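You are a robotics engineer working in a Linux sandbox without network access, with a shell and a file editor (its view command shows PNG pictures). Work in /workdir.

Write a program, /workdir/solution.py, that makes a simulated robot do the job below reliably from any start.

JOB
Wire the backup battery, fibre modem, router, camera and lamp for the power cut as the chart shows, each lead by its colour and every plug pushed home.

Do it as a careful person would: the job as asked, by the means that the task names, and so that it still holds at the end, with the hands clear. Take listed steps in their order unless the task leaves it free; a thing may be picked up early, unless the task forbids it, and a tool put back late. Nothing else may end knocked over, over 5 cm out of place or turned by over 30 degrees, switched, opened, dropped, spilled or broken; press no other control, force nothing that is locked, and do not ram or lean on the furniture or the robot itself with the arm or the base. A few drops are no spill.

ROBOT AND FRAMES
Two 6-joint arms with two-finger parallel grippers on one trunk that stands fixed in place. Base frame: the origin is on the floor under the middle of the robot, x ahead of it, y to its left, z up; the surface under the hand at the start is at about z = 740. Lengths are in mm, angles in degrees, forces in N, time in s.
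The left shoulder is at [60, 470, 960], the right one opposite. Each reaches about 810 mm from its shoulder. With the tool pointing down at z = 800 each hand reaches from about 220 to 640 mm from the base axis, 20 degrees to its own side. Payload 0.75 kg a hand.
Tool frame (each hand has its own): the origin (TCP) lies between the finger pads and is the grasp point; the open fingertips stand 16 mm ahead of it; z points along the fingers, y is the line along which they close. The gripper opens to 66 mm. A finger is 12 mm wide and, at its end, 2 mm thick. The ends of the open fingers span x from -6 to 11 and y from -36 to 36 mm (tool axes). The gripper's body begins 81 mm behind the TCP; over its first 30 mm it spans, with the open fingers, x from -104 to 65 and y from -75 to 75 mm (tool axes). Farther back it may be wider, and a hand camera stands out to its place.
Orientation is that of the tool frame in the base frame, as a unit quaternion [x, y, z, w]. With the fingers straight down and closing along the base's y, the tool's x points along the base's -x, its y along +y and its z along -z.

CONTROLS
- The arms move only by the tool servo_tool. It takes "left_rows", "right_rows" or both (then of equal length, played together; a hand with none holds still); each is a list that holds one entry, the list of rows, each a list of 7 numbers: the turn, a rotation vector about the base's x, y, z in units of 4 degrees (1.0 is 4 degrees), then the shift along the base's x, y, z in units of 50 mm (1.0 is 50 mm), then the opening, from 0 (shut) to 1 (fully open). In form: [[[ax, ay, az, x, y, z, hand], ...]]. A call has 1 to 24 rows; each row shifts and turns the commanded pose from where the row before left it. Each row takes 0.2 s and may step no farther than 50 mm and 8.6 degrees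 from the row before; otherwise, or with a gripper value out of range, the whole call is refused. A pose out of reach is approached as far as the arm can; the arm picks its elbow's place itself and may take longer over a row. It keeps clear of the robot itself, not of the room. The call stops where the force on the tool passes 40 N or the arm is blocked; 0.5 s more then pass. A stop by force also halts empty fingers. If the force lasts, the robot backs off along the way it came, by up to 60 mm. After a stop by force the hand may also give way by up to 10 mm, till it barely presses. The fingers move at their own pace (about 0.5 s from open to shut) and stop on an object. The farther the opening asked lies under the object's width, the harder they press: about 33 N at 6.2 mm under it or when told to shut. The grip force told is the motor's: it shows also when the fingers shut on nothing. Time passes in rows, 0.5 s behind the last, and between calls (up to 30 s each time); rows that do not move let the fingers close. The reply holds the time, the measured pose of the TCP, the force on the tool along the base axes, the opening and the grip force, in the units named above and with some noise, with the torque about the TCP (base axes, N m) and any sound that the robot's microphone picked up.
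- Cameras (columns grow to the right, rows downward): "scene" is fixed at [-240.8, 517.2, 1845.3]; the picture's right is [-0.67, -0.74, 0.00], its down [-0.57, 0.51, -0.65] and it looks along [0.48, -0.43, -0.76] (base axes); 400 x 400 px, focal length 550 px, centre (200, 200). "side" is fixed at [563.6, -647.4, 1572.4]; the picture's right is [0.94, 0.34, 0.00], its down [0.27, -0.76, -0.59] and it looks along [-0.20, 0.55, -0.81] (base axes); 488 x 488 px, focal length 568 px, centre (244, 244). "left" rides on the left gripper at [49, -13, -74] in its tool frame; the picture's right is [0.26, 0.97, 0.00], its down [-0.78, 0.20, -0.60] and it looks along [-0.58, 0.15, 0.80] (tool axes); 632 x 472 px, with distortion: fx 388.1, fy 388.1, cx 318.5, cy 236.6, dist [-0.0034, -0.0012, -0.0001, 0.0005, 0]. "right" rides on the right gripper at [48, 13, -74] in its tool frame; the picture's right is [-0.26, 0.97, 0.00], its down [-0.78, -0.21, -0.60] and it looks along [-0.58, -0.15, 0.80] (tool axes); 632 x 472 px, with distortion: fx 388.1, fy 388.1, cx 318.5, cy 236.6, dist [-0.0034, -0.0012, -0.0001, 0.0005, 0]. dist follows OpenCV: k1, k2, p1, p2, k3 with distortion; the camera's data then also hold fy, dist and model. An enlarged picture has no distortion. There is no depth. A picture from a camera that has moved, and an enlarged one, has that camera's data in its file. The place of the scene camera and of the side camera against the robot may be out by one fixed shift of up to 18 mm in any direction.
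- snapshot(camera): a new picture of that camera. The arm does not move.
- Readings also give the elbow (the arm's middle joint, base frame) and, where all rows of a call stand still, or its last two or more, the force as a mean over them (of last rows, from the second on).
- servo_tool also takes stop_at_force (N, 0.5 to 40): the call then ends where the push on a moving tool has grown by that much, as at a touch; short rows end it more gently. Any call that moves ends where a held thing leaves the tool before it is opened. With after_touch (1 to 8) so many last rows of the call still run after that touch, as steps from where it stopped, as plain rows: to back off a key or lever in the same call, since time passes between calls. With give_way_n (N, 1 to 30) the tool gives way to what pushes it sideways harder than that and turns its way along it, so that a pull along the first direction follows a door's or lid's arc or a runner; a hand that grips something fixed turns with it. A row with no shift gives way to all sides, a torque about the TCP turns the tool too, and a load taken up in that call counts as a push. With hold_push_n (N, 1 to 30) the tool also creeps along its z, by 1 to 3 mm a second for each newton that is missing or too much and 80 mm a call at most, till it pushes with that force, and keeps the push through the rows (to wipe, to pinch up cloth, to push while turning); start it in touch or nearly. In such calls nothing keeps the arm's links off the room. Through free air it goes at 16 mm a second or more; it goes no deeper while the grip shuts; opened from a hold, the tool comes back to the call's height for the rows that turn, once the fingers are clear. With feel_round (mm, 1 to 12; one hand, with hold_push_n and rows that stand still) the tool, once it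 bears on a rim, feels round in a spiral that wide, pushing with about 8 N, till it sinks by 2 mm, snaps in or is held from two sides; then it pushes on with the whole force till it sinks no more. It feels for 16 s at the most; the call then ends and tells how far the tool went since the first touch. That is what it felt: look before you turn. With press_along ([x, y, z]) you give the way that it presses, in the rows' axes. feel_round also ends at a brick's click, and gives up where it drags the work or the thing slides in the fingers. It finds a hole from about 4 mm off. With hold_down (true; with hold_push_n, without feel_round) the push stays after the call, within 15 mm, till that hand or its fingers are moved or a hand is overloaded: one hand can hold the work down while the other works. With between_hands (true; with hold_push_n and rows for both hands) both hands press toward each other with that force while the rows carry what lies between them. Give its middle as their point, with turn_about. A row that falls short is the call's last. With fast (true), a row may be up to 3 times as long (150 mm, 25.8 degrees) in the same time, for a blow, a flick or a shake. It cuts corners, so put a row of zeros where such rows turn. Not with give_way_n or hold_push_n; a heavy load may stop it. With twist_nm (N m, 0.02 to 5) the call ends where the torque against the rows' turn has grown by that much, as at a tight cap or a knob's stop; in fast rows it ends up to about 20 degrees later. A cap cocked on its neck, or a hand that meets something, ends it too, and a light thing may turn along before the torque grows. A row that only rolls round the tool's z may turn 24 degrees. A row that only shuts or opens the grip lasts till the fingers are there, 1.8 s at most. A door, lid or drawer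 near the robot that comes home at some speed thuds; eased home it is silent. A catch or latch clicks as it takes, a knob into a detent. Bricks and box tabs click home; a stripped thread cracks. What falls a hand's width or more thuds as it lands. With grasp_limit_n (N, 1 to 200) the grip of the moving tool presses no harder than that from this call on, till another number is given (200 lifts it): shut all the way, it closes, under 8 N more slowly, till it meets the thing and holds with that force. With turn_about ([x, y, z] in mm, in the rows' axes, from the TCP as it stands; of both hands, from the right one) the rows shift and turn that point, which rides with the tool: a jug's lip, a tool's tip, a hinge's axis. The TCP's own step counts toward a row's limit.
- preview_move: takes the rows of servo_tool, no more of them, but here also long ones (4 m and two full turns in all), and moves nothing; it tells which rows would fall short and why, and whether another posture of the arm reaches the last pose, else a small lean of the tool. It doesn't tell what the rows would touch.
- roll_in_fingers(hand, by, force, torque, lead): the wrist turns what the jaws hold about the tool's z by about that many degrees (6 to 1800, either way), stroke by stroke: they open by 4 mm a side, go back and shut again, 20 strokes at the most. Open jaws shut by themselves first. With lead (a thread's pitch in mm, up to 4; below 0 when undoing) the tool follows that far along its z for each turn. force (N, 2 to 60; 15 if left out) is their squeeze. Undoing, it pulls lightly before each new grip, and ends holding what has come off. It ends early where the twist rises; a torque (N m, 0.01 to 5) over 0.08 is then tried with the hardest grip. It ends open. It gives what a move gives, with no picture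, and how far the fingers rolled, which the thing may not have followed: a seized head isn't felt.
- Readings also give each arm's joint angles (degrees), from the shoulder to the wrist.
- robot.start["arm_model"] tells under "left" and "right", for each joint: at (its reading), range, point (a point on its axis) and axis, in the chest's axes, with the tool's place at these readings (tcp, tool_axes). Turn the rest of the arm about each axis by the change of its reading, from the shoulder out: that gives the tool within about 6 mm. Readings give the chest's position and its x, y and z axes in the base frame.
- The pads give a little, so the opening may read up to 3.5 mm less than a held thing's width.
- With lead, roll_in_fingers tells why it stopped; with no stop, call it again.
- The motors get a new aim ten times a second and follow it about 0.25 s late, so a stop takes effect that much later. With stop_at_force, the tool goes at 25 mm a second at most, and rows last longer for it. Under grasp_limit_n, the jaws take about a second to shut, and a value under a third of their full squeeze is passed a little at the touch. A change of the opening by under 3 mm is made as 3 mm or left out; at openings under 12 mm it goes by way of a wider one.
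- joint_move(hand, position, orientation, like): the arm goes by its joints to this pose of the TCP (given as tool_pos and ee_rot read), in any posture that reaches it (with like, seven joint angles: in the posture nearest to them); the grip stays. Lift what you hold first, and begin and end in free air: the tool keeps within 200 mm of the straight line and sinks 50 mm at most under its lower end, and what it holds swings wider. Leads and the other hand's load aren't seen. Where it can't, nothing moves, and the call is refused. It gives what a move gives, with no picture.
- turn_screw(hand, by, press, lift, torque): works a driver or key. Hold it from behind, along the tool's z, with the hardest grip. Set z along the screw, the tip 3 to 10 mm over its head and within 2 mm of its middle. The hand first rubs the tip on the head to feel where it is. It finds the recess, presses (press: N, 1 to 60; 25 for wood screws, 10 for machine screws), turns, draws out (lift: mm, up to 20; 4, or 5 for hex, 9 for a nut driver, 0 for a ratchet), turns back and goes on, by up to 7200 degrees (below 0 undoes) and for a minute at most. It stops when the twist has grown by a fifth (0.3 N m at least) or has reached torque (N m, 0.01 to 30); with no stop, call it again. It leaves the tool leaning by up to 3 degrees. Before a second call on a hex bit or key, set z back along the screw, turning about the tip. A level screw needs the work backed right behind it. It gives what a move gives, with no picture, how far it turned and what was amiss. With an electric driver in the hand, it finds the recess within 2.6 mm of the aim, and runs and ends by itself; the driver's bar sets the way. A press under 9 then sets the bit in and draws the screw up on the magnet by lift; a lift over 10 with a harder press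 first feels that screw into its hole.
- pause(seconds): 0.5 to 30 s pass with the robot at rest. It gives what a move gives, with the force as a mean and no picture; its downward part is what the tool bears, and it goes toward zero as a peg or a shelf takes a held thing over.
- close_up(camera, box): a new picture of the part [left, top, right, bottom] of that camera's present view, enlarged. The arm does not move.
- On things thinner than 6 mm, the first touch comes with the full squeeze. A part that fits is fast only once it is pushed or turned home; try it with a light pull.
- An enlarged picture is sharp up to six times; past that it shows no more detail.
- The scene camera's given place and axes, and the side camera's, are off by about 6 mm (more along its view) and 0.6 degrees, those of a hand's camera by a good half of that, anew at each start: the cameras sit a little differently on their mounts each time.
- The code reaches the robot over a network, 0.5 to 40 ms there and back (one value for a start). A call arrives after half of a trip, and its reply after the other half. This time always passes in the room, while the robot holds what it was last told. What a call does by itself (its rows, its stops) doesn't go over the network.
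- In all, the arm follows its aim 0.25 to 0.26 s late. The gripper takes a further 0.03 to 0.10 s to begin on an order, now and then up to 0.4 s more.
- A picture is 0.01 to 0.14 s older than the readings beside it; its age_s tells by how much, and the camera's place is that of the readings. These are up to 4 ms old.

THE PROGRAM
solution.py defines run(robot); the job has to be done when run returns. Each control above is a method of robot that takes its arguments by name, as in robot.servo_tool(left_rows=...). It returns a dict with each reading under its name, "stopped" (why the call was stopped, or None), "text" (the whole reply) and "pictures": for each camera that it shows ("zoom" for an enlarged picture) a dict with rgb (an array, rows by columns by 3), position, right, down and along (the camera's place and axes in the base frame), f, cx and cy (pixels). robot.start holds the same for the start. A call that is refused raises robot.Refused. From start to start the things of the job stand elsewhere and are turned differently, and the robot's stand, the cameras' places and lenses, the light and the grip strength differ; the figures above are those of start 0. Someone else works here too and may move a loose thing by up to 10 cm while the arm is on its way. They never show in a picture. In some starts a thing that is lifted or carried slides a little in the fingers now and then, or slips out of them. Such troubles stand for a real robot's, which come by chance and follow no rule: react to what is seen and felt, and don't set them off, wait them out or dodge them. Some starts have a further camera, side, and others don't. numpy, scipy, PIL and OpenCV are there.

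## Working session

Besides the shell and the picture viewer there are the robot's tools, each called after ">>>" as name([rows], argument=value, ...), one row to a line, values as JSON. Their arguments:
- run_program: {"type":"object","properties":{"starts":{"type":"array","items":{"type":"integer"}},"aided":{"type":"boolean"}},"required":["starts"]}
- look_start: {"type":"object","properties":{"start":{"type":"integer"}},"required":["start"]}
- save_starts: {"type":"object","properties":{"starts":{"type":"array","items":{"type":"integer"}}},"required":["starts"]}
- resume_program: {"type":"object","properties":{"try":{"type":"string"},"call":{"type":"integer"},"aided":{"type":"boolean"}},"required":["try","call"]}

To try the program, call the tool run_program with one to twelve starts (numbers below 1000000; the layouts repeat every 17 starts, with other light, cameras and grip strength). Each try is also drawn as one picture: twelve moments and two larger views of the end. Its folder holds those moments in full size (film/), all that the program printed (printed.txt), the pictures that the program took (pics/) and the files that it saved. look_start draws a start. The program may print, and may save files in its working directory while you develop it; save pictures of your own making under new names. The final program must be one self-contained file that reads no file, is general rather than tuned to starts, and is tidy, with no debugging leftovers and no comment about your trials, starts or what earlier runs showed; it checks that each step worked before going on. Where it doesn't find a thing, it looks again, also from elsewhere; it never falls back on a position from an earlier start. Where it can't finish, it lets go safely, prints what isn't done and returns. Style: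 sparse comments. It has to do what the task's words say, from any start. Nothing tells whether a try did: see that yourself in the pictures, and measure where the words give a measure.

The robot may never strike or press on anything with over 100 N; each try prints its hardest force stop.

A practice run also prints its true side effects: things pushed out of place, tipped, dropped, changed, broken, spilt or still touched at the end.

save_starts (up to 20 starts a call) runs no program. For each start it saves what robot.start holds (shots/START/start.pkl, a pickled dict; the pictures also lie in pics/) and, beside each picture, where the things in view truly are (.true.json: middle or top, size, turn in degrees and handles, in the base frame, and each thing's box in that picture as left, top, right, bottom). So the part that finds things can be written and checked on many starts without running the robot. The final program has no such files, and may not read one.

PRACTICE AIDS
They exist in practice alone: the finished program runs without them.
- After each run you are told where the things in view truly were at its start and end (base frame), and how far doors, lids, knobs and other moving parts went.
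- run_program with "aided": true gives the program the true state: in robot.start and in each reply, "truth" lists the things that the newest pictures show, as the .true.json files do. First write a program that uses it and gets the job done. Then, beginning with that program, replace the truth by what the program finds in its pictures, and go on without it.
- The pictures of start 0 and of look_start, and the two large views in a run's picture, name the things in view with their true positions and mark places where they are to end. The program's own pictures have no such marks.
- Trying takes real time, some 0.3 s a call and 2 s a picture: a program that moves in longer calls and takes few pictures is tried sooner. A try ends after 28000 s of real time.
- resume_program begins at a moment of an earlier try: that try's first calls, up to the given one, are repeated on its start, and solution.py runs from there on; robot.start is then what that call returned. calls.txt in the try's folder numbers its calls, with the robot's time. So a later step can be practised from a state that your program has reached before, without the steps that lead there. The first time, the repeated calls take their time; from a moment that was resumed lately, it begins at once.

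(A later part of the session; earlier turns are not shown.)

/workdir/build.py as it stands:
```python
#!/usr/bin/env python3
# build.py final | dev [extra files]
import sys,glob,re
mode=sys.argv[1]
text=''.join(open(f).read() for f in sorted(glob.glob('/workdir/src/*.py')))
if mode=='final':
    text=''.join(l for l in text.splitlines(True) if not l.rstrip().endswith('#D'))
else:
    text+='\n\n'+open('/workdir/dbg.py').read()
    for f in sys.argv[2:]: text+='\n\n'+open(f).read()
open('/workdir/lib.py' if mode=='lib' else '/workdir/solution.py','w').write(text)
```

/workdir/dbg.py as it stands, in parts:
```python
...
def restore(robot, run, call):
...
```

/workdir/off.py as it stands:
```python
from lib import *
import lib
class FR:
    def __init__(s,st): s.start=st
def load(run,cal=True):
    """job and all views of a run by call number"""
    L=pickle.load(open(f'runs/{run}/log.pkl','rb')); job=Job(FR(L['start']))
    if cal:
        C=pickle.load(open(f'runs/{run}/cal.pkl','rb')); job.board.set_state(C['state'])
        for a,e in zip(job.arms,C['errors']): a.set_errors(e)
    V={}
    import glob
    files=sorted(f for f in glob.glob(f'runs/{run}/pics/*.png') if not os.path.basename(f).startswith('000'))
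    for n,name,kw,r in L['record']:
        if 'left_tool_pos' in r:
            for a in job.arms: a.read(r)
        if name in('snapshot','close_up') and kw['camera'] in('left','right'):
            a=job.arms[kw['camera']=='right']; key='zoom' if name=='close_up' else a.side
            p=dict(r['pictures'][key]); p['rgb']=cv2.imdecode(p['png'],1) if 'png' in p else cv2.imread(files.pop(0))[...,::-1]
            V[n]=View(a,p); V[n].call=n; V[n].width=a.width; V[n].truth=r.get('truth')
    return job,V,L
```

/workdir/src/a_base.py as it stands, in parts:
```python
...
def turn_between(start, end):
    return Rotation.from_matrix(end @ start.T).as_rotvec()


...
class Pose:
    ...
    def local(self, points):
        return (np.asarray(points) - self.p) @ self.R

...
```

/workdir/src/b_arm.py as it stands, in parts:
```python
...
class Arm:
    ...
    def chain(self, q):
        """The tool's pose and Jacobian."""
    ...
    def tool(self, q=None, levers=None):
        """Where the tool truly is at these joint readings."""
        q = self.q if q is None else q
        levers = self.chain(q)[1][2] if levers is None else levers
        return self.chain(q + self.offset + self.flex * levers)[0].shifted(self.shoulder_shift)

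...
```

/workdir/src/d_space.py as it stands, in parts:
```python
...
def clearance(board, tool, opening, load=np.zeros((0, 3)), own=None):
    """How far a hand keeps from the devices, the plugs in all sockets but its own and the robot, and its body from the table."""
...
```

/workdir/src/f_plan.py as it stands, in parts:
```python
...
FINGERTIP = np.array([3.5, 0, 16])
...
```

View /workdir/v/a.png

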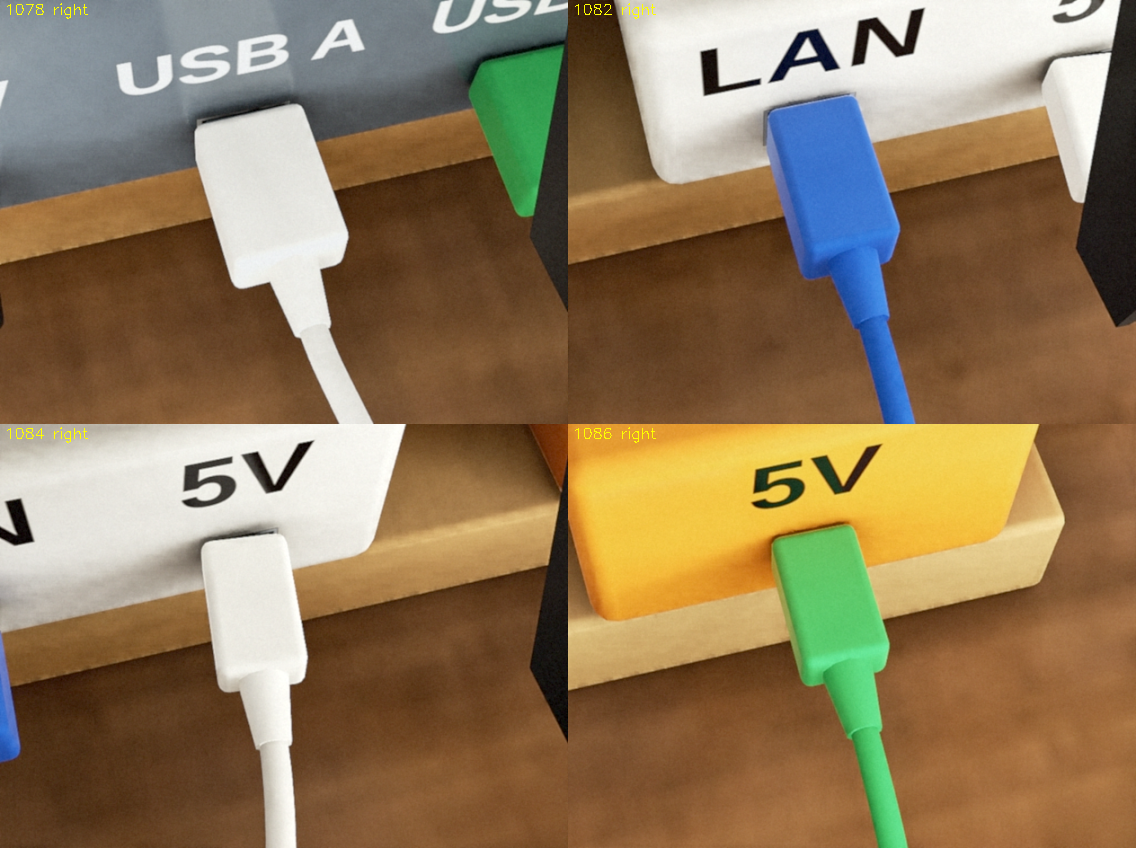

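```bash
cd /workdir && sed -n 1,22p runs/071_start95/dbg.txt | cut -c1-250; echo; grep -h 'gap' runs/0{46,5*,6*,71}_start*/dbg.txt | awk '{y=$NF; if (y!="None" && (y>=4||y<=-4)) print}' | head -30; grep -h 'gap' runs/0{46,5*,6*,71}_start*/dbg.txt | wc -l
```

```text
find left ROUTER 0.7788364887237549 [541.66  12.75 779.02] -4.5
find left ROUTER 0.8897699117660522 [543.41  13.27 780.94] -4.5
rms 0.16671102872806334 59 [ 538.69 -146.96  741.07   -0.42    0.07    0.01    0.01    0.03   -0.05    0.01]
find right BACKUP 0.705929160118103 [ 550.72 -169.41  783.08] 4.5
rms 0.2126507080844079 124 [ 539.05 -146.57  742.01   -0.44   -0.15    0.23   -0.     -0.07   -0.07   -0.09]
CHECKPOINT 85
   lead white 0 [(0.85, 'usb-a', -30.0, 84.0, 84), (0.89, 'usb-c', -47.0, -343.0, -90)]
   fit 88 v1 white usb-c 0.83 [-0.38 -0.11  0.89 -1.75 -0.31 -2.59] 0
PLAN 88 Socket(device='CAMERA', label='5V', y=-23, kind='usb-c', colour='white') 13 right (12, 30, 0, 0.7, 0, 6) None
  NOTE 89 189.7 stopped in row 11 (right hand): the force on the tool passed its limit at 41 N (the readings are from after the stop); the commanded pose is now the measured one ['stopped in row 11 (right hand): the force on the tool passed its limit
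TROUBLE 89 the right arm was held up: stopped in row 11 (right hand): the force on the tool passed its limit at 41 N (the readings are from after the stop); the commanded pose is now the measured one
   resync [ 0.32  0.27 -1.42 -0.52  0.73  0.4 ] [ 0.01 -0.3  -0.89  0.03  0.13  0.15] [-0.01  0.9  -0.01 -0.03 -0.13 -0.15]
CHECKPOINT 105
   lead white 1 [(0.83, 'usb-a', -30.0, 83.0, 84), (0.9, 'usb-c', -49.0, -341.0, -96)]
   fit 108 v1 white usb-c 0.85 [-0.6  -0.16  0.93 -2.2  -0.52 -2.68] 0
PLAN 108 Socket(device='CAMERA', label='5V', y=-23, kind='usb-c', colour='white') 15 right (16, 25, 0, 0.7, 0, 6) None
   fit 110 v1 white usb-c 0.81 [-0.57  0.06 -0.47  1.78 -3.6   1.54] -2
   fit 110 v2 white usb-c 0.75 [ 0.17  0.02 -0.54  0.6   0.53  1.15] -2
   at grasp [ 0.26  0.61 -0.35] [-0.13  0.73  0.22]
   grip 11.9 13
   plug at [ -47.42 -342.07    4.9 ] in hand [-11.78  -0.    21.37]
   fit 124 v1 white usb-c 1.00 [-0.65  0.01 -0.17  0.23 -2.98 -0.28] 0

   gap 1.023710766530435 CAMERA 5V -10
   gap 2.362917896695335 ROUTER 12V 4
   gap 1.3312035241274964 CAMERA 5V -11
   gap 1.3059067864017724 CAMERA 5V -10
   gap 0.17277865563713565 BACKUP 9V 4
   gap 0.8933701398801173 CAMERA 5V -6
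913
```

```bash
cd /workdir && cat src/d_space.py && cat src/b_arm.py
```

```text
def device_boxes():
    boxes = [(0, device.depth, device.y - device.width / 2, device.y + device.width / 2, 0, device.height)
             for device in DEVICES.values()]
    router, camera, lamp = (DEVICES[name].y for name in ('ROUTER', 'CAMERA', 'LAMP'))
    return boxes + [(0, 115, -383, 383, 0, 26), (80, 100, router - 75, router + 75, 0, 130),
                    (16, 74, camera - 21, camera + 21, 0, 124), (17, 65, lamp - 23, lamp + 23, 145, 185),
                    (45, 65, lamp - 6, lamp + 6, 0, 160)]


# the devices, the chart behind them and the neighbouring work place, as x, y and z ranges in the board frame
FIXED_BOXES = device_boxes() + [(120, 400, -300, 400, 0, 330), (-300, 400, -900, -490, 0, 260)]
ROBOT_BODY = (-400, 168, -700, 700, 0, 905)


def corners(box):
    return np.array(list(itertools.product(box[0:2], box[2:4], box[4:6])), float)


def wire_frame(vertices):
    """Points along the edges and across the faces of a body with eight corners."""
    steps = np.array([s for s in itertools.product(*[np.linspace(0, 1, 6)] * 3) if 0 in s or 1 in s])
    weights = np.array([np.prod(np.where(corner, steps, 1 - steps), 1) for corner in itertools.product((0, 1), repeat=3)])
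    return weights.T @ np.asarray(vertices, float)


HAND_BODY = np.vstack([
    wire_frame(corners((-24, 24, -77, 77, -96, -69))), wire_frame(corners((38, 64, -25, 25, -93, -68))),
    wire_frame(corners((-38, 24, -26, 26, -225, -96))),
    wire_frame([(x, y, z) for (x, z) in ((-106, -98), (-116, -119), (-45, -117), (-70, -138)) for y in (-26, 26)])])
FINGER = np.vstack([wire_frame([(x, y, z) for z, xs, ys in pair for x in xs for y in ys]) for pair in (
    ((16, (-4, 6), (0, 2.5)), (-42, (-31, 33), (3, 24))), ((-42, (-31, 33), (3, 24)), (-69, (-22, 22), (4, 26))))])


def hand_points(opening):
    finger = FINGER + [0, opening / 2, 0]
    return np.vstack([HAND_BODY, finger, finger * [1, -1, 1]])


def distance_to_boxes(points, boxes):
    boxes = np.asarray(boxes, float)
    roughly = np.maximum(boxes[:, 0::2] - points.max(0), points.min(0) - boxes[:, 1::2]).max(1)
    if roughly.min() > 40:
        return 40
    boxes = boxes[roughly <= 40]
    gaps = np.maximum(boxes[:, 0::2] - points[:, None], points[:, None] - boxes[:, 1::2])
    return min(40, (np.linalg.norm(np.maximum(gaps, 0), axis=2) + np.minimum(gaps.max(2), 0)).min())


def clearance(board, tool, opening, load=np.zeros((0, 3)), own=None):
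    """How far a hand keeps from the devices, the plugs in all sockets but its own and the robot, and its body from the table."""
    boxes, points = list(FIXED_BOXES), tool(np.vstack([hand_points(opening), load]))
    for socket in board.filled - {own}:
        y = place_of(socket)
        boxes.append((-38, 0, y - 9, y + 9, SOCKET_HEIGHT - 7, SOCKET_HEIGHT + 6))
    local = board.pose.local(points)
    return min(distance_to_boxes(local, boxes), distance_to_boxes(points, [ROBOT_BODY]), local[:len(HAND_BODY), 2].min() + 6)


JOINTS = [0, 1, 3, 4, 5, 6]
FRICTION = np.radians([.25, .55, .4, .15, .08, .3])
STIFFNESS = np.array([64., 280, 260, 45, 120, 10])
USUAL_SAG, SAG_SPREAD = np.radians([[0, .6, -.9, 0, 0, 0], [1, 1.8, 3.5, 2.7, 2.5, 3.3]])
FULL_OPENING = 66.
MOST_LAG = 68.
# how large the errors tend to be: joint offsets, joint flex under weight, the camera's shift and turn, the shoulder's shift
ARM_ERRORS = np.r_[[3.] * 6, [.001, .3, .3, .5, .5, .001], [6.] * 3, [.4] * 3, [1.5] * 3]


class Arm:
    """One arm, commanded in joint space so that offsets, sag and friction can be made up for."""

    def __init__(self, robot, side):
        self.robot, self.side = robot, side
        self.sign = 1 if side == 'left' else -1
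        start = robot.start
        model, chest = start['arm_model'][side], np.array(start['chest position'])
        self.zero = np.radians(model['at'])[JOINTS]
        self.limits = np.radians(model['range'])[JOINTS]
        self.points = np.array(model['point'])[JOINTS] + chest
        self.axes = np.array([unit(model['axis'][j]) for j in JOINTS])
        self.tool_zero = Pose(model['tcp'] + chest, Rotation.from_matrix(np.array(model['tool_axes']).T).as_matrix())
        self.heard_snap = self.heard_pop = self.stopped = False
        self.read(start)
        picture = start['pictures'][side]
        axes = Rotation.from_matrix(np.transpose([picture[name] for name in ('right', 'down', 'along')])).as_matrix()
        self.rated_mount = self.chain(self.q)[0].inverse() @ Pose(picture['position'], axes)
        self.lens, self.picture_size = lens_of(picture), np.array(picture['rgb'].shape[1::-1])
        self.set_errors(np.zeros(len(ARM_ERRORS)))
        self.command, self.sag, self.opening = self.q.copy(), np.zeros(6), min(self.width, FULL_OPENING)
        self.load = np.zeros((0, 3))

    def set_errors(self, errors):
        self.errors, self.offset, self.flex = errors, np.radians(errors[:6]), np.radians(errors[6:12]) / 300
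        self.mount, self.shoulder_shift = self.rated_mount.varied(errors[12:18]), errors[18:]

    def chain(self, q):
        """The tool's pose and Jacobian."""
        R, t, axes, points = np.eye(3), np.zeros(3), [], []
        for axis, point, angle in zip(self.axes, self.points, q - self.zero):
            axes.append(R @ axis)
            points.append(R @ point + t)
            R = R @ turn_about(axis, angle)
            t = points[-1] - R @ point
        tool = Pose(t, R) @ self.tool_zero
        return tool, np.vstack([np.cross(axes, tool.p - points).T, np.transpose(axes)])

    def solve(self, pose):
        """Joint readings that put the tool at a pose, with the wrist bent down if it can be; None if out of reach."""
        a, (shoulder, elbow, wrist) = self.axes, self.points[[1, 2, 4]]
        reach = pose(self.tool_zero.local(wrist)) - shoulder - self.shoulder_shift
        upper, fore, fingers = shoulder - elbow, wrist - elbow, self.tool_zero.R[:, 2]
        cosine = (upper @ upper + fore @ fore - reach @ reach) / (2 * np.linalg.norm(upper) * np.linalg.norm(fore))
        if abs(cosine) > .995:
            return None
        bend, along = angle_about(a[2], upper, fore), a[3] * np.sign(a[3] @ fore)
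        t0 = angle_about(a[0], wrist - shoulder, reach)
        t2 = np.sign(bend) * np.arccos(cosine) - bend
        t1 = angle_about(a[1], turn_about(a[2], t2) @ fore - upper, turn_about(a[0], -t0) @ reach)
        rest = (turn_about(a[0], t0) @ turn_about(a[1], t1) @ turn_about(a[2], t2)).T @ pose.R @ self.tool_zero.R.T
        tilt = angle_about(a[4], along, fingers)
        for way in (np.sign(tilt), -np.sign(tilt)):
            t4 = way * np.arccos(np.clip(along @ rest @ fingers, -1, 1)) - tilt
            t3 = angle_about(a[3], turn_about(a[4], t4) @ fingers, rest @ fingers)
            t5 = angle_about(a[5], a[4], (turn_about(a[3], t3) @ turn_about(a[4], t4)).T @ rest @ a[4])
            q = (self.zero + [t0, t1, t2, t3, t4, t5] - self.offset + np.pi) % (2 * np.pi) - np.pi
            if abs(q[3]) < np.radians(140):
                return q

    def slack(self, pose):
        """How many degrees a pose keeps from the joints' limits and from a straight elbow or wrist."""
        q = self.solve(pose)
        if q is None:
            return -90.
        room = np.degrees(np.minimum(q - self.limits[:, 0], self.limits[:, 1] - q))
        _, _, elbow, twist, wrist, _ = np.degrees(q)
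        if wrist < 0:
            return min(room.min() - 2, 166 - elbow, -5 - wrist, wrist + 35, 40 - abs(twist), 3)
        return min(room.min() - 2, 158 - elbow, elbow - 20, wrist - 6, 140 - abs(twist))

    def long_way_round(self, start, end):
        """Whether the wrist's limit makes it turn against the short way between two poses."""
        ends = self.solve(start), self.solve(end)
        if any(q is None for q in ends):
            return True
        halfway = self.chain(sum(ends) / 2)[0]
        return np.linalg.norm(turn_between(halfway.R, start.toward(end, .5).R)) > np.pi / 2

    def read(self, reply):
        q = np.radians(reply[self.side + '_joint angles'])[JOINTS]
        tool, jacobian = self.chain(q)
        told = Rotation.from_quat(reply[self.side + '_ee_rot']).as_matrix()
        weight = np.repeat([1 / .08, 1 / .0007], 3)
        miss = np.r_[reply[self.side + '_tool_pos'] - tool.p, turn_between(tool.R, told)] * weight
        self.q = q + np.linalg.lstsq(np.vstack([jacobian * weight[:, None], np.eye(6) / .001]), np.r_[miss, np.zeros(6)])[0]
        sounds = reply.get('text', '').partition('heard:')[2]
        self.force, self.width = np.array(reply[self.side + '_wrist_force']), reply[self.side + '_gripper_width']
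        self.heard_snap |= 'snap' in sounds
        self.heard_pop |= 'pop' in sounds

    def tool(self, q=None, levers=None):
        """Where the tool truly is at these joint readings."""
        q = self.q if q is None else q
        levers = self.chain(q)[1][2] if levers is None else levers
        return self.chain(q + self.offset + self.flex * levers)[0].shifted(self.shoulder_shift)

    def joints_for(self, pose):
        q = self.solve(pose)
        if q is None:
            raise Trouble('a pose is out of reach')
        tool, jacobian = self.tool(q), self.chain(q + self.offset)[1]
        return q + np.linalg.lstsq(jacobian, np.r_[pose.p - tool.p, turn_between(tool.R, pose.R)], rcond=1e-5)[0]

    def between(self, start, end, step):
        """Joint angles after start up to end, in steps that fit a row."""
        a, b = self.chain(start)[0], self.chain(end)[0]
        count = int(1 + max(np.linalg.norm(b.p - a.p) / step, np.degrees(np.abs(end - start).sum()) / 16,
                            np.degrees(np.linalg.norm(turn_between(a.R, b.R))) / 6.5))
        return [start + (end - start) * k / count for k in range(1, count + 1)]

    def route(self, poses, step=35., q=None):
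        """A joint path along straight lines through the poses; awkward stretches are bridged by the joints."""
        path = [self.q if q is None else q]
        start = self.tool(path[0])
        for pose in poses:
            count = int(1 + max(np.linalg.norm(pose.p - start.p) / step, np.linalg.norm(turn_between(start.R, pose.R)) / .11))
            stops = [start.toward(pose, k / count) for k in range(1, count)]
            stops, last = [self.joints_for(stop) for stop in stops if self.slack(stop) > 0], self.joints_for(pose)
            for stop in [stop for stop in stops if np.sign(path[-1][4]) == np.sign(stop[4]) == np.sign(last[4])] + [last]:
                path += self.between(path[-1], stop, step * 1.2)
            start = pose
        return path

    def send(self, commands):
        """Plays joint commands as rows; raises Trouble if the arm was held up."""
        commands = [q for a, b in zip([self.command] + commands, commands) for q in self.between(a, b, 45)]
        for first in range(0, len(commands), 24):
            batch = commands[first:first + 24]
            poses = [self.chain(q)[0] for q in [self.command] + batch]
            rows = np.array([[*np.degrees(turn_between(a.R, b.R)) / 4, *(b.p - a.p) / 50, self.opening / FULL_OPENING]
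                             for a, b in zip(poses, poses[1:])])
            reply = self.robot.servo_tool(**{self.side + '_rows': [rows.round(9).tolist()]})
            self.read(reply)
            self.command = batch[-1]
            note(self, reply)  #D
            if reply['stopped'] or 'out of reach' in reply['text']:
                self.sag = USUAL_SAG + np.clip(self.sag - USUAL_SAG, -SAG_SPREAD / 3, SAG_SPREAD / 3)
                self.command, self.stopped = self.q + self.sag, True
                raise Trouble(f'the {self.side} arm was held up: {reply["stopped"] or "out of reach"}')

    def handy(self, pose):
        """Whether a pose is in reach without the wrist swinging round."""
        q = self.solve(pose)
        return q is not None and np.abs(q - self.q).max() < np.radians(100)

    def move(self, *poses, step=35.):
        if not all(map(self.handy, poses)):
            raise Trouble(f'the {self.side} wrist would have to swing round')
        self.follow(self.route(poses, step))

    def follow(self, path):
        """Leads each joint by its friction the way it turns, and learns how far it sags."""
        lead, commands = self.command - self.q - self.sag, []
        for before, q in zip(path, path[1:]):
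            way = np.sign(q - before) * (np.abs(q - before) > FRICTION * .05)
            lead = np.where(way, way * FRICTION, lead)
            commands.append(q + self.sag + lead)
        if len(commands) == 1:
            commands.insert(0, (self.command + commands[0]) / 2)
        self.send(commands + commands[-1:])
        moved = (self.q - path[0]) * np.sign(lead) > np.radians([.05, .05, .05, .15, .15, .2])
        self.sag = np.where(moved | (np.abs(self.q - path[0]) > .02), self.command - self.q - lead, self.sag)

    def resync(self):
        """A stop leaves the command only roughly known; in free air a move by the joints sets it exactly."""
        if self.stopped:
            q = self.q  #D
            self.command = self.q + USUAL_SAG
            pose, like = self.chain(self.command)[0], np.insert(np.degrees(self.command), 2, 0)
            self.read(self.robot.joint_move(hand=self.side, position=pose.p.tolist(), like=like.tolist(),
                                            orientation=Rotation.from_matrix(pose.R).as_quat().tolist()))
            print('   resync', np.degrees(self.sag), np.degrees(self.command - self.q), np.degrees(self.q - q))  #D
            self.sag, self.stopped = self.command - self.q, False

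    def nudge(self, step):
        """Shifts the command without turning it; the arm follows turns only in coarse steps."""
        goal, q = self.chain(self.command)[0].shifted(step), self.command
        for _ in range(4):
            tool, jacobian = self.chain(q)
            q = q + np.linalg.solve(jacobian, np.r_[goal.p - tool.p, turn_between(tool.R, goal.R)])
        self.send([q, q])

    def glide(self, point, target, direction, distances):
        """Steers a point on the tool along a line, stopping at these distances from a target. Returns the error across."""
        for distance in distances:
            error = target - self.tool()(point)
            ahead = error @ direction
            advance = np.clip(ahead - distance, .3, 2.2 + .6 * max(distance, 0))
            self.nudge(direction * advance + .7 * (error - ahead * direction))
        return np.linalg.norm(np.cross(target - self.tool()(point), direction))

    def bend(self, point, direction, force):
        """How far to command the joints beyond their place to press along a direction through a point on the tool.
        What the soft first joint cannot give is made up by a slight side load."""
        tool, jacobian = self.chain(self.q + self.offset)
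        levers = jacobian[:3].T + np.cross(jacobian[3:].T, tool.R @ point)
        straight, sideways = (levers @ way / 1000 / STIFFNESS for way in (direction * force, np.cross(UP, direction)))
        most = MOST_LAG / max(np.linalg.norm(levers[0]), 610)
        return straight - sideways * (straight[0] - np.clip(straight[0], -most, most)) / sideways[0]

    def grip(self, opening):
        self.opening = min(opening, FULL_OPENING)
        self.send([self.command] * 3)

    def look(self):
        return View(self, self.robot.snapshot(camera=self.side)['pictures'][self.side])

    def zoom(self, points):
        """An enlarged picture that holds the points."""
        size = self.picture_size
        pixels = project(self.lens, (self.tool() @ self.mount).local(points))
        share = np.clip((np.ptp(pixels, axis=0) / size).max(), 1 / 6, 1)
        corner = np.clip((pixels.min(0) + pixels.max(0) - share * size) / 2, 0, (1 - share) * size)
        box = np.r_[corner, corner + share * size].round(1).tolist()
        return View(self, self.robot.close_up(camera=self.side, box=box)['pictures']['zoom'])

    def aim(self, target, distance, axes, row=0.):
        """The tool pose from which the camera sees the target; row is its angle above the picture's middle."""
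        ray = self.mount.R @ unit([0, np.tan(np.radians(row)), 1])
        return Pose(target - axes @ (self.mount.p + ray * distance), axes)


FINGER_OUTLINE = np.array([(-1.3, 0, 15.6), (8.4, 0, 15.6), (-1.3, 1.4, 15.6), (8.4, 1.4, 15.6),
                           (-27, 6.5, -58), (-27, 20, -58), (23, 2.5, -58), (23, 34.5, -58), (0, 30, -72)])
Lens = namedtuple('Lens', 'focal centre dist')


def lens_of(picture):
    return Lens(np.array([picture['f'], picture.get('fy', picture['f'])]),
                np.array([picture['cx'], picture['cy']]) - .5, np.array(picture.get('dist', np.zeros(5))))


def project(lens, points):
    k1, k2, p1, p2, k3 = lens.dist
    depth = np.maximum(points[..., 2], 1)
    x, y = points[..., 0] / depth, points[..., 1] / depth
    r2 = np.minimum(x * x + y * y, 3)
    gain = 1 + r2 * (k1 + r2 * (k2 + r2 * k3))
    bent = np.stack([x * gain + 2 * p1 * x * y + p2 * (r2 + 2 * x * x), y * gain + 2 * p2 * x * y + p1 * (r2 + 2 * y * y)], -1)
    return bent * lens.focal + lens.centre


def like_wood(rgb):
    red, green, blue = np.moveaxis(rgb + 8., -1, 0)
    return (red > 1.3 * green) & (red < 2.3 * green) & (green > 1.25 * blue)


class View:
    """A hand camera's picture with the joint readings that it was taken at."""

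    def __init__(self, arm, picture):
        self.arm, self.q, self.rgb = arm, arm.q.copy(), np.ascontiguousarray(picture['rgb'])
        self.lens, self.width, self.levers = lens_of(picture), arm.width, arm.chain(self.q)[1][2]
        self.grey = cv2.cvtColor(self.rgb, cv2.COLOR_RGB2GRAY).astype(np.float32)
        self.wood = np.median(np.r_[self.rgb[like_wood(self.rgb), 0], 80.])
        self.call = getattr(arm.robot, 'calls', 0)  #D
        self.update()

    def update(self):
        self.tool = self.arm.tool(self.q, self.levers)
        self.camera = self.tool @ self.arm.mount

    def pixels(self, points):
        return project(self.lens, self.camera.local(points))

    def sample(self, image, points, outside=0):
        where = self.pixels(points).astype(np.float32)
        return cv2.remap(image, where, None, cv2.INTER_LINEAR, borderValue=outside)

    def scale(self, point, direction):
        """Pixels per mm along a direction."""
        return np.linalg.norm(self.pixels(point + direction) - self.pixels(point))

    def finger_mask(self, margin, sides=(1, -1)):
        """The pixels that the fingers cover, with a margin in mm; side 1 is the finger next to the camera."""
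        mask = np.zeros(self.grey.shape, np.uint8)
        for side in sides:
            finger = (FINGER_OUTLINE[:, None] + corners((-margin, margin) * 3) + [0, self.width / 2, 0]).reshape(-1, 3)
            pixels = project(self.lens._replace(dist=np.zeros(5)), self.arm.mount.local(finger * [1, -side * self.arm.sign, 1]))
            cv2.fillConvexPoly(mask, cv2.convexHull(pixels.round().astype(np.int32)), 1)
        return mask
```

```bash
cd /workdir && sed -n 80,140p dbg.py; cat t39.py
```

```text
def unflatten(x, job):
    if isinstance(x, tuple) and x and isinstance(x[0], str) and x[0].startswith('@'):
        if x[0] == '@Arm': return job.arms[x[1]]
        if x[0] == '@dict': return {unflatten(k, job): unflatten(v, job) for k, v in x[1]}
        if x[0] == '@set': return {unflatten(v, job) for v in x[1]}
        return globals()[x[0][1:]](*[unflatten(v, job) for v in x[1:]])
    if isinstance(x, str): return x.removesuffix(' on edge')
    if isinstance(x, (list, tuple)): return type(x)(unflatten(v, job) for v in x)
    return x


def restore(robot, run, call):
    start = robot.start
    robot.start = pickle.load(open(f'/workdir/runs/{run}/log.pkl', 'rb'))['start']
    job = Job(robot); robot.calls = call
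    state = unflatten(pickle.load(open(f'/workdir/runs/{run}/ck{call}.pkl', 'rb')), job)
    job.__dict__.update(state['job']); job.board.set_state(state['state'])
    for a, d in zip(job.arms, state['arms']): a.__dict__.update(d)
    job.board.filled = state.get('filled', job.board.filled)
    if 'planner' in state:
        job.planner.__dict__.update(state['planner']); job.planner.steps, job.planner.strikes, job.planner.undone = Counter(job.planner.steps), Counter(job.planner.strikes), Counter(job.planner.undone)
    else:
        job.planner.labels = job.__dict__.pop('labels')[12:, :910]
    return job, state['more']


PAL = np.array([(0, 255, 255), (0, 0, 255), (0, 0, 0), (255, 80, 0), (255, 255, 255), (0, 200, 0), (90, 90, 90), (40, 70, 110), (60, 100, 150)], 'u1')


def show_map(job):
    im = PAL[job.planner.labels][::-1, ::-1].copy(); cv2.putText(im, str(job.robot.calls), (3, 280), 0, .6, (255, 255, 255))
    cv2.imwrite(f'map{job.robot.calls:04d}.png', im)
from off import *
import glob,io,contextlib
# t39.py run:call,... plan at checkpoints
class R:
    start=None; calls=0
for a in sys.argv[1:]:
    run,calls=a.split(':')
    for c in calls.split(','):
        job,_=restore(R(),run,int(c)); pl=job.planner; B=job.board.pose
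        half=[c for c in COLOURS if len(pl.plugged(c))==1]; pl.on_top=half[0] if half else pl.on_top
        buf=io.StringIO(); t=time.time()
        with contextlib.redirect_stdout(buf): plan=pl.next_plan()
        s=f'{run[-2:]}:{c} t{time.time()-t:.0f} '
        if plan:
            s+=f'{plan.plug.colour} c{plan.cost:.0f} {plan.arm.side[0]} {plan.socket.device[:3]} '+','.join(map(str,plan.hold))+(' UNPLUG' if plan.socket in job.board.filled else ' COVERED' if pl.covered(plan.plug,plan.hold) else '')
            if plan.spot: s+=f' spot {B.local(plan.spot.p)[:2].round()} {plan.spot.yaw:.0f}'
            if plan.foot: s+=f' foot {B.local(plan.foot.p)[:2].round()}'
        print(s)
```

```bash
cd /workdir && ./build.py lib && cat off.py | head -20; cat > t80.py <<'E'
from off import *
import sys
class R:
    start=None; calls=0
run,ck,call=sys.argv[1],int(sys.argv[2]),int(sys.argv[3])
job,_=restore(R(),run,ck); B=job.board.pose
L=pickle.load(open(f'runs/{run}/log.pkl','rb'))
moves=[m for m in L['log'] if m[0]=='move' and call-3<=m[1]<=call+1]
arms={a.side:a for a in job.arms}
for _,n,side,cmd,q,sag,f,w in moves:
    a=arms[side]; t=a.tool(q)
    print(n,side,'tcp',t.p.round(1),'board',B.local(t(FINGERTIP)).round(1),'q',np.degrees(q).round(1),'cmd-q',np.degrees(cmd-q).round(1),'F',f,'w',w,'clear',round(clearance(job.board,t,w),1))
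rec={n:(name,kw,r) for n,name,kw,r in L['record']}
name,kw,r=rec[call]; side=[k for k in kw if k.endswith('_rows')][0][:-5]; a=arms[side]
print(r['text'][:900])
prev=[m for m in moves if m[1]<call and m[2]==side][-1]
P=a.chain(prev[3])[0]; q=prev[3].copy()
for k,row in enumerate(kw[side+'_rows'][0]):
    row=np.array(row); P=Pose(P.p+row[3:6]*50, Rotation.from_rotvec(np.radians(row[:3]*4)).as_matrix()@P.R)
    for _ in range(8):
        T,J=a.chain(q); q=q+np.linalg.lstsq(J,np.r_[P.p-T.p,turn_between(T.R,P.R)])[0]
    t=a.tool(q-prev[5]); print(k+1,B.local(t(FINGERTIP)).round(),np.degrees(q).round(),round(row[6]*66),round(clearance(job.board,t,row[6]*66),1))
E
timeout 250 python3 t80.py 071_start95 85 89
```

```text
from lib import *
import lib
class FR:
    def __init__(s,st): s.start=st
def load(run,cal=True):
    """job and all views of a run by call number"""
    L=pickle.load(open(f'runs/{run}/log.pkl','rb')); job=Job(FR(L['start']))
    if cal:
        C=pickle.load(open(f'runs/{run}/cal.pkl','rb')); job.board.set_state(C['state'])
        for a,e in zip(job.arms,C['errors']): a.set_errors(e)
    V={}
    import glob
    files=sorted(f for f in glob.glob(f'runs/{run}/pics/*.png') if not os.path.basename(f).startswith('000'))
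    for n,name,kw,r in L['record']:
        if 'left_tool_pos' in r:
            for a in job.arms: a.read(r)
        if name in('snapshot','close_up') and kw['camera'] in('left','right'):
            a=job.arms[kw['camera']=='right']; key='zoom' if name=='close_up' else a.side
            p=dict(r['pictures'][key]); p['rgb']=cv2.imdecode(p['png'],1) if 'png' in p else cv2.imread(files.pop(0))[...,::-1]
            V[n]=View(a,p); V[n].call=n; V[n].width=a.width; V[n].truth=r.get('truth')
86 left tcp [301.4 349.3 988. ] board [-244.9  493.3  231.3] q [ 26.3 -14.7 119.7  -0.5  75.8  25.5] cmd-q [ 0.1  0.1  1.  -0.8 -1.1  0.3] F [ 5.6 -3.5  1.9] w 66.1 clear 40
87 right tcp [ 485.1 -443.1  841.7] board [ -46.4 -289.9   85.3] q [ -2.2  17.6 115.4  26.4  32.6  77.7] cmd-q [-0.9  1.  -1.   3.2 -0.4 -2.8] F [-6.4  1.1  0.9] w 66.1 clear 13.0
89 right tcp [ 480.8 -453.2  823.1] board [ -53.7 -305.8   64.1] q [  7.2  23.7 106.4 -12.9  44.8 115.2] cmd-q [  8.5  15.1 -12.7 -19.5  16.2   9.6] F [-1.6  1.1  5. ] w 25.0 clear 4.6
90 right tcp [379.9 -55.9 891.6] board [-166.3   89.3  134.8] q [50.2 43.7 56.2  6.7 85.9 47.4] cmd-q [ 0.6  0.8 -1.8 -0.4  0.8  0.1] F [ -8.7 -10.1  -0.3] w 65.9 clear 40
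clock: 189.7
left_tool_pos: [301.3, 353.2, 987.6]
left_ee_rot: [0.008, 1.0, 0.007, -0.003]
left_wrist_force: [2.4, -0.7, 1.8]
left_moment: [0.04, 0.13, 0.03]
left_gripper_width: 66.1
left_grasp_force: 0.0
left_joint angles: [26.3, -14.9, 0.0, 120.0, -0.6, 75.6, 25.5]
left_elbow: [43.0, 479.0, 1265.1]
right_tool_pos: [484.9, -448.2, 821.3]
right_ee_rot: [0.759, 0.645, -0.002, 0.094]
right_wrist_force: [-1.6, 1.1, 5.0]
right_moment: [-0.22, -0.96, -0.28]
right_gripper_width: 25.0
right_grasp_force: 0.0
right_joint angles: [7.2, 23.6, 0.0, 106.5, -12.9, 44.9, 115.2]
right_elbow: [234.1, -448.0, 1211.0]
right joints allow a turn about the tool's z of: [60.0, -290.0]
chest position: [-0.3, 0.1, 960.0]
chest axes: [[1.0, 0.0001, 0.0003], [-0.0001, 1.0, -0.0001], [-0.0003, 0.0001, 1.0]]
stops so far: 1, the hardest at 41 N
stopped in row 11 (right hand): the force on the tool passed its limit a
1 [ -39. -288.   87.] [ -1.  19. 113.  24.  33.  80.] 25 7.5
2 [ -39. -289.   84.] [ -0.  20. 112.  18.  33.  85.] 25 5.0
3 [ -40. -290.   80.] [  1.  21. 111.  13.  34.  89.] 25 4.8
4 [ -40. -291.   76.] [  2.  21. 110.   8.  35.  94.] 25 2.8
5 [ -41. -292.   73.] [  3.  22. 109.   4.  36.  98.] 25 2.2
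6 [ -41. -293.   69.] [  4.  23. 108.  -1.  37. 101.] 25 0.6
7 [ -42. -294.   65.] [  5.  24. 107.  -4.  39. 105.] 25 -0.6
8 [ -42. -296.   62.] [  6.  25. 106.  -8.  41. 108.] 25 -1.5
9 [ -42. -297.   58.] [  7.  26. 105. -11.  42. 111.] 25 -3.2
10 [ -43. -298.   55.] [  9.  27. 104. -15.  44. 113.] 25 -3.8
11 [ -43. -299.   52.] [ 10.  29. 103. -17.  46. 115.] 25 -5.0
12 [ -43. -301.   48.] [ 11.  30. 102. -20.  48. 117.] 25 -1.6
13 [ -44. -302.   45.] [ 11.  31. 100. -22.  50. 119.] 25 2.0
14 [ -44. -304.   42.] [ 12.  33.  99. -25.  52. 120.] 25 7.0
15 [ -45. -305.   38.] [ 13.  34.  98. -27.  54. 122.] 25 11.5
16 [ -45. -306.   35.] [ 14.  36.  96. -29.  57. 123.] 25 11.9
17 [ -46. -308.   32.] [ 15.  37.  95. -31.  59. 124.] 25 6.2
18 [ -46. -309.   29.] [ 16.  39.  94. -32.  61. 125.] 25 3.2
19 [ -46. -309.   29.] [ 16.  39.  94. -32.  61. 125.] 25 3.2
```

```bash
cd /workdir && cp -r src src_old10 && cat ed.py && cat exp/cont.py exp/at.py && cat src/a_base.py
```

```text
def sub(f,a,b):
    t=open(f).read(); assert t.count(a)==1,(f,a,t.count(a)); open(f,'w').write(t.replace(a,b))
def cut(f,a,b,new):
    t=open(f).read(); i=t.index(a); j=t.index(b,i) if b else len(t); open(f,'w').write(t[:i]+new+t[j:])
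A,B,C,D,E,F,G=[f'/workdir/src/{n}.py' for n in 'a_base b_arm c_board d_space e_table f_plan g_job'.split()]
def run(robot):
    import traceback
    global CALL_CAP
    def clock_of(run, call):
        return float([l for l in open(f'/workdir/runs/{run}/calls.txt') if l.split()[0] == str(call)][0].split()[1])
    RUN, CALL, more = min(CASES, key=lambda c: abs(clock_of(c[0], c[1]) - robot.start['clock']))
    robot = Recorder(robot); sys.stdout = open('dbg.txt', 'w', buffering=1); t = time.time()
    CALL_CAP = CALL + more
    print('resumed', RUN, CALL)
    try:
        job, _ = restore(robot, RUN, CALL)
        for a in job.arms: a.__dict__.setdefault('heard_pop', False)
        job.wire(); job.finish()
    except (Exception, KeyboardInterrupt): print(traceback.format_exc()[-300:])
    finally: print('time', time.time() - t, robot.calls); robot.save(); sys.stdout.flush()
CASES = [('067_start79', 381, 220), ('067_start89', 463, 160)]
"""Wires the backup battery, fibre modem, router, camera and lamp as the chart shows.

Lengths are in mm. Board frame: the origin is on the table under the middle of the
devices' front faces, x leads into the sockets, y runs left along the board, z is up.
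"""
import itertools
from collections import Counter, namedtuple

import cv2
import numpy as np
from scipy.optimize import least_squares, minimize
from scipy.spatial.transform import Rotation

UP = np.array([0., 0., 1.])
NOMINAL_TABLE = 740.
SOCKET_HEIGHT = 40.

# y of the middle, width, depth, height, and the grey of the case and of its lettering
Device = namedtuple('Device', 'y width depth height shade ink')
DEVICES = {
    'FIBRE': Device(318, 100, 80, 68, .95, 0),
    'ROUTER': Device(158, 155, 100, 68, .12, 1),
    'BACKUP': Device(-42, 195, 105, 91, .55, 1),
    'CAMERA': Device(-217, 94, 75, 68, .95, 0),
    'LAMP': Device(-335, 70, 70, 68, .75, 0),
}
Socket = namedtuple('Socket', 'device label y kind colour')
SOCKETS = [
    Socket('FIBRE', 'LAN', 23, 'network', 'yellow'),
    Socket('FIBRE', '9V', -23, 'barrel', 'red'),
    Socket('ROUTER', 'WAN', 46, 'network', 'yellow'),
    Socket('ROUTER', '12V', 0, 'barrel', 'black'),
    Socket('ROUTER', 'LAN', -46, 'network', 'blue'),
    Socket('BACKUP', '9V', 69, 'barrel', 'red'),
    Socket('BACKUP', '12V', 23, 'barrel', 'black'),
    Socket('BACKUP', 'USB A', -23, 'usb-a', 'white'),
    Socket('BACKUP', 'USB B', -69, 'usb-a', 'green'),
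    Socket('CAMERA', 'LAN', 23, 'network', 'blue'),
    Socket('CAMERA', '5V', -23, 'usb-c', 'white'),
    Socket('LAMP', '5V', 0, 'usb-c', 'green'),
]
# body and metal tip as length, width, height; the socket's mouth as width, height
Kind = namedtuple('Kind', 'body tip mouth round')
KINDS = {
    'network': Kind((23, 14, 12), (14, 11.7, 8), (12.7, 9), False),
    'barrel': Kind((24, 12, 12), (10, 5.5, 5.5), (6.5, 6.5), True),
    'usb-a': Kind((23, 17, 10), (10, 12, 4.5), (13, 5.5), False),
    'usb-c': Kind((21, 13, 9), (7, 8.3, 2.6), (9.3, 3.6), False),
}
LEAD_LENGTHS = {'yellow': 390, 'red': 522, 'black': 429, 'blue': 558, 'white': 426, 'green': 475}


def place_of(socket):
    return DEVICES[socket.device].y + socket.y


def mate_of(socket):
    return next(other for other in SOCKETS if other.colour == socket.colour and other != socket)


class Trouble(Exception):
    """A step did not work."""


def turn(vector):
    return Rotation.from_rotvec(vector).as_matrix()


def turn_between(start, end):
    return Rotation.from_matrix(end @ start.T).as_rotvec()


def turn_about(axis, angle):
    x, y, z = axis
    cross = np.array([[0, -z, y], [z, 0, -x], [-y, x, 0]])
    return np.eye(3) + np.sin(angle) * cross + (1 - np.cos(angle)) * cross @ cross


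def angle_about(axis, a, b):
    return np.arctan2(np.linalg.det([axis, a, b]), a @ b - (axis @ a) * (axis @ b))


def heading(yaw, pitch=0., roll=0.):
    """Axes whose x points toward yaw, raised by pitch, and rolled about the level line (degrees)."""
    yaw, pitch, roll = np.radians([yaw, pitch, roll])
    return turn_about(UP, yaw) @ turn_about((1, 0, 0), roll) @ turn_about((0, 1, 0), -pitch)


def hand_axes(yaw, pitch, roll=0.):
    """Fingers down, then raised toward yaw by pitch; the camera looks toward yaw."""
    return heading(yaw, pitch, roll) * [-1, 1, -1]


def folded(roll):
    """A roll within 90 degrees either way; a plug looks the same after half a turn."""
    return (roll + 90) % 180 - 90


def unit(vector):
    return np.asarray(vector) / np.linalg.norm(vector)


class Pose:
    def __init__(self, p, R):
        self.p, self.R = np.asarray(p, float), R

    def __matmul__(self, other):
        return Pose(self(other.p), self.R @ other.R)

    def __call__(self, points):
        return np.asarray(points) @ self.R.T + self.p

    def local(self, points):
        return (np.asarray(points) - self.p) @ self.R

    def inverse(self):
        return Pose(-self.p @ self.R, self.R.T)

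    def shifted(self, step):
        return Pose(self.p + step, self.R)

    def varied(self, change):
        """Shifted along and turned about its own axes (mm, degrees)."""
        return self @ Pose(change[:3], turn(np.radians(change[3:])))

    def toward(self, other, share):
        return Pose(self.p + share * (other.p - self.p), turn(share * turn_between(self.R, other.R)) @ self.R)

    @property
    def yaw(self):
        return np.degrees(np.arctan2(self.R[1, 0], self.R[0, 0]))
```

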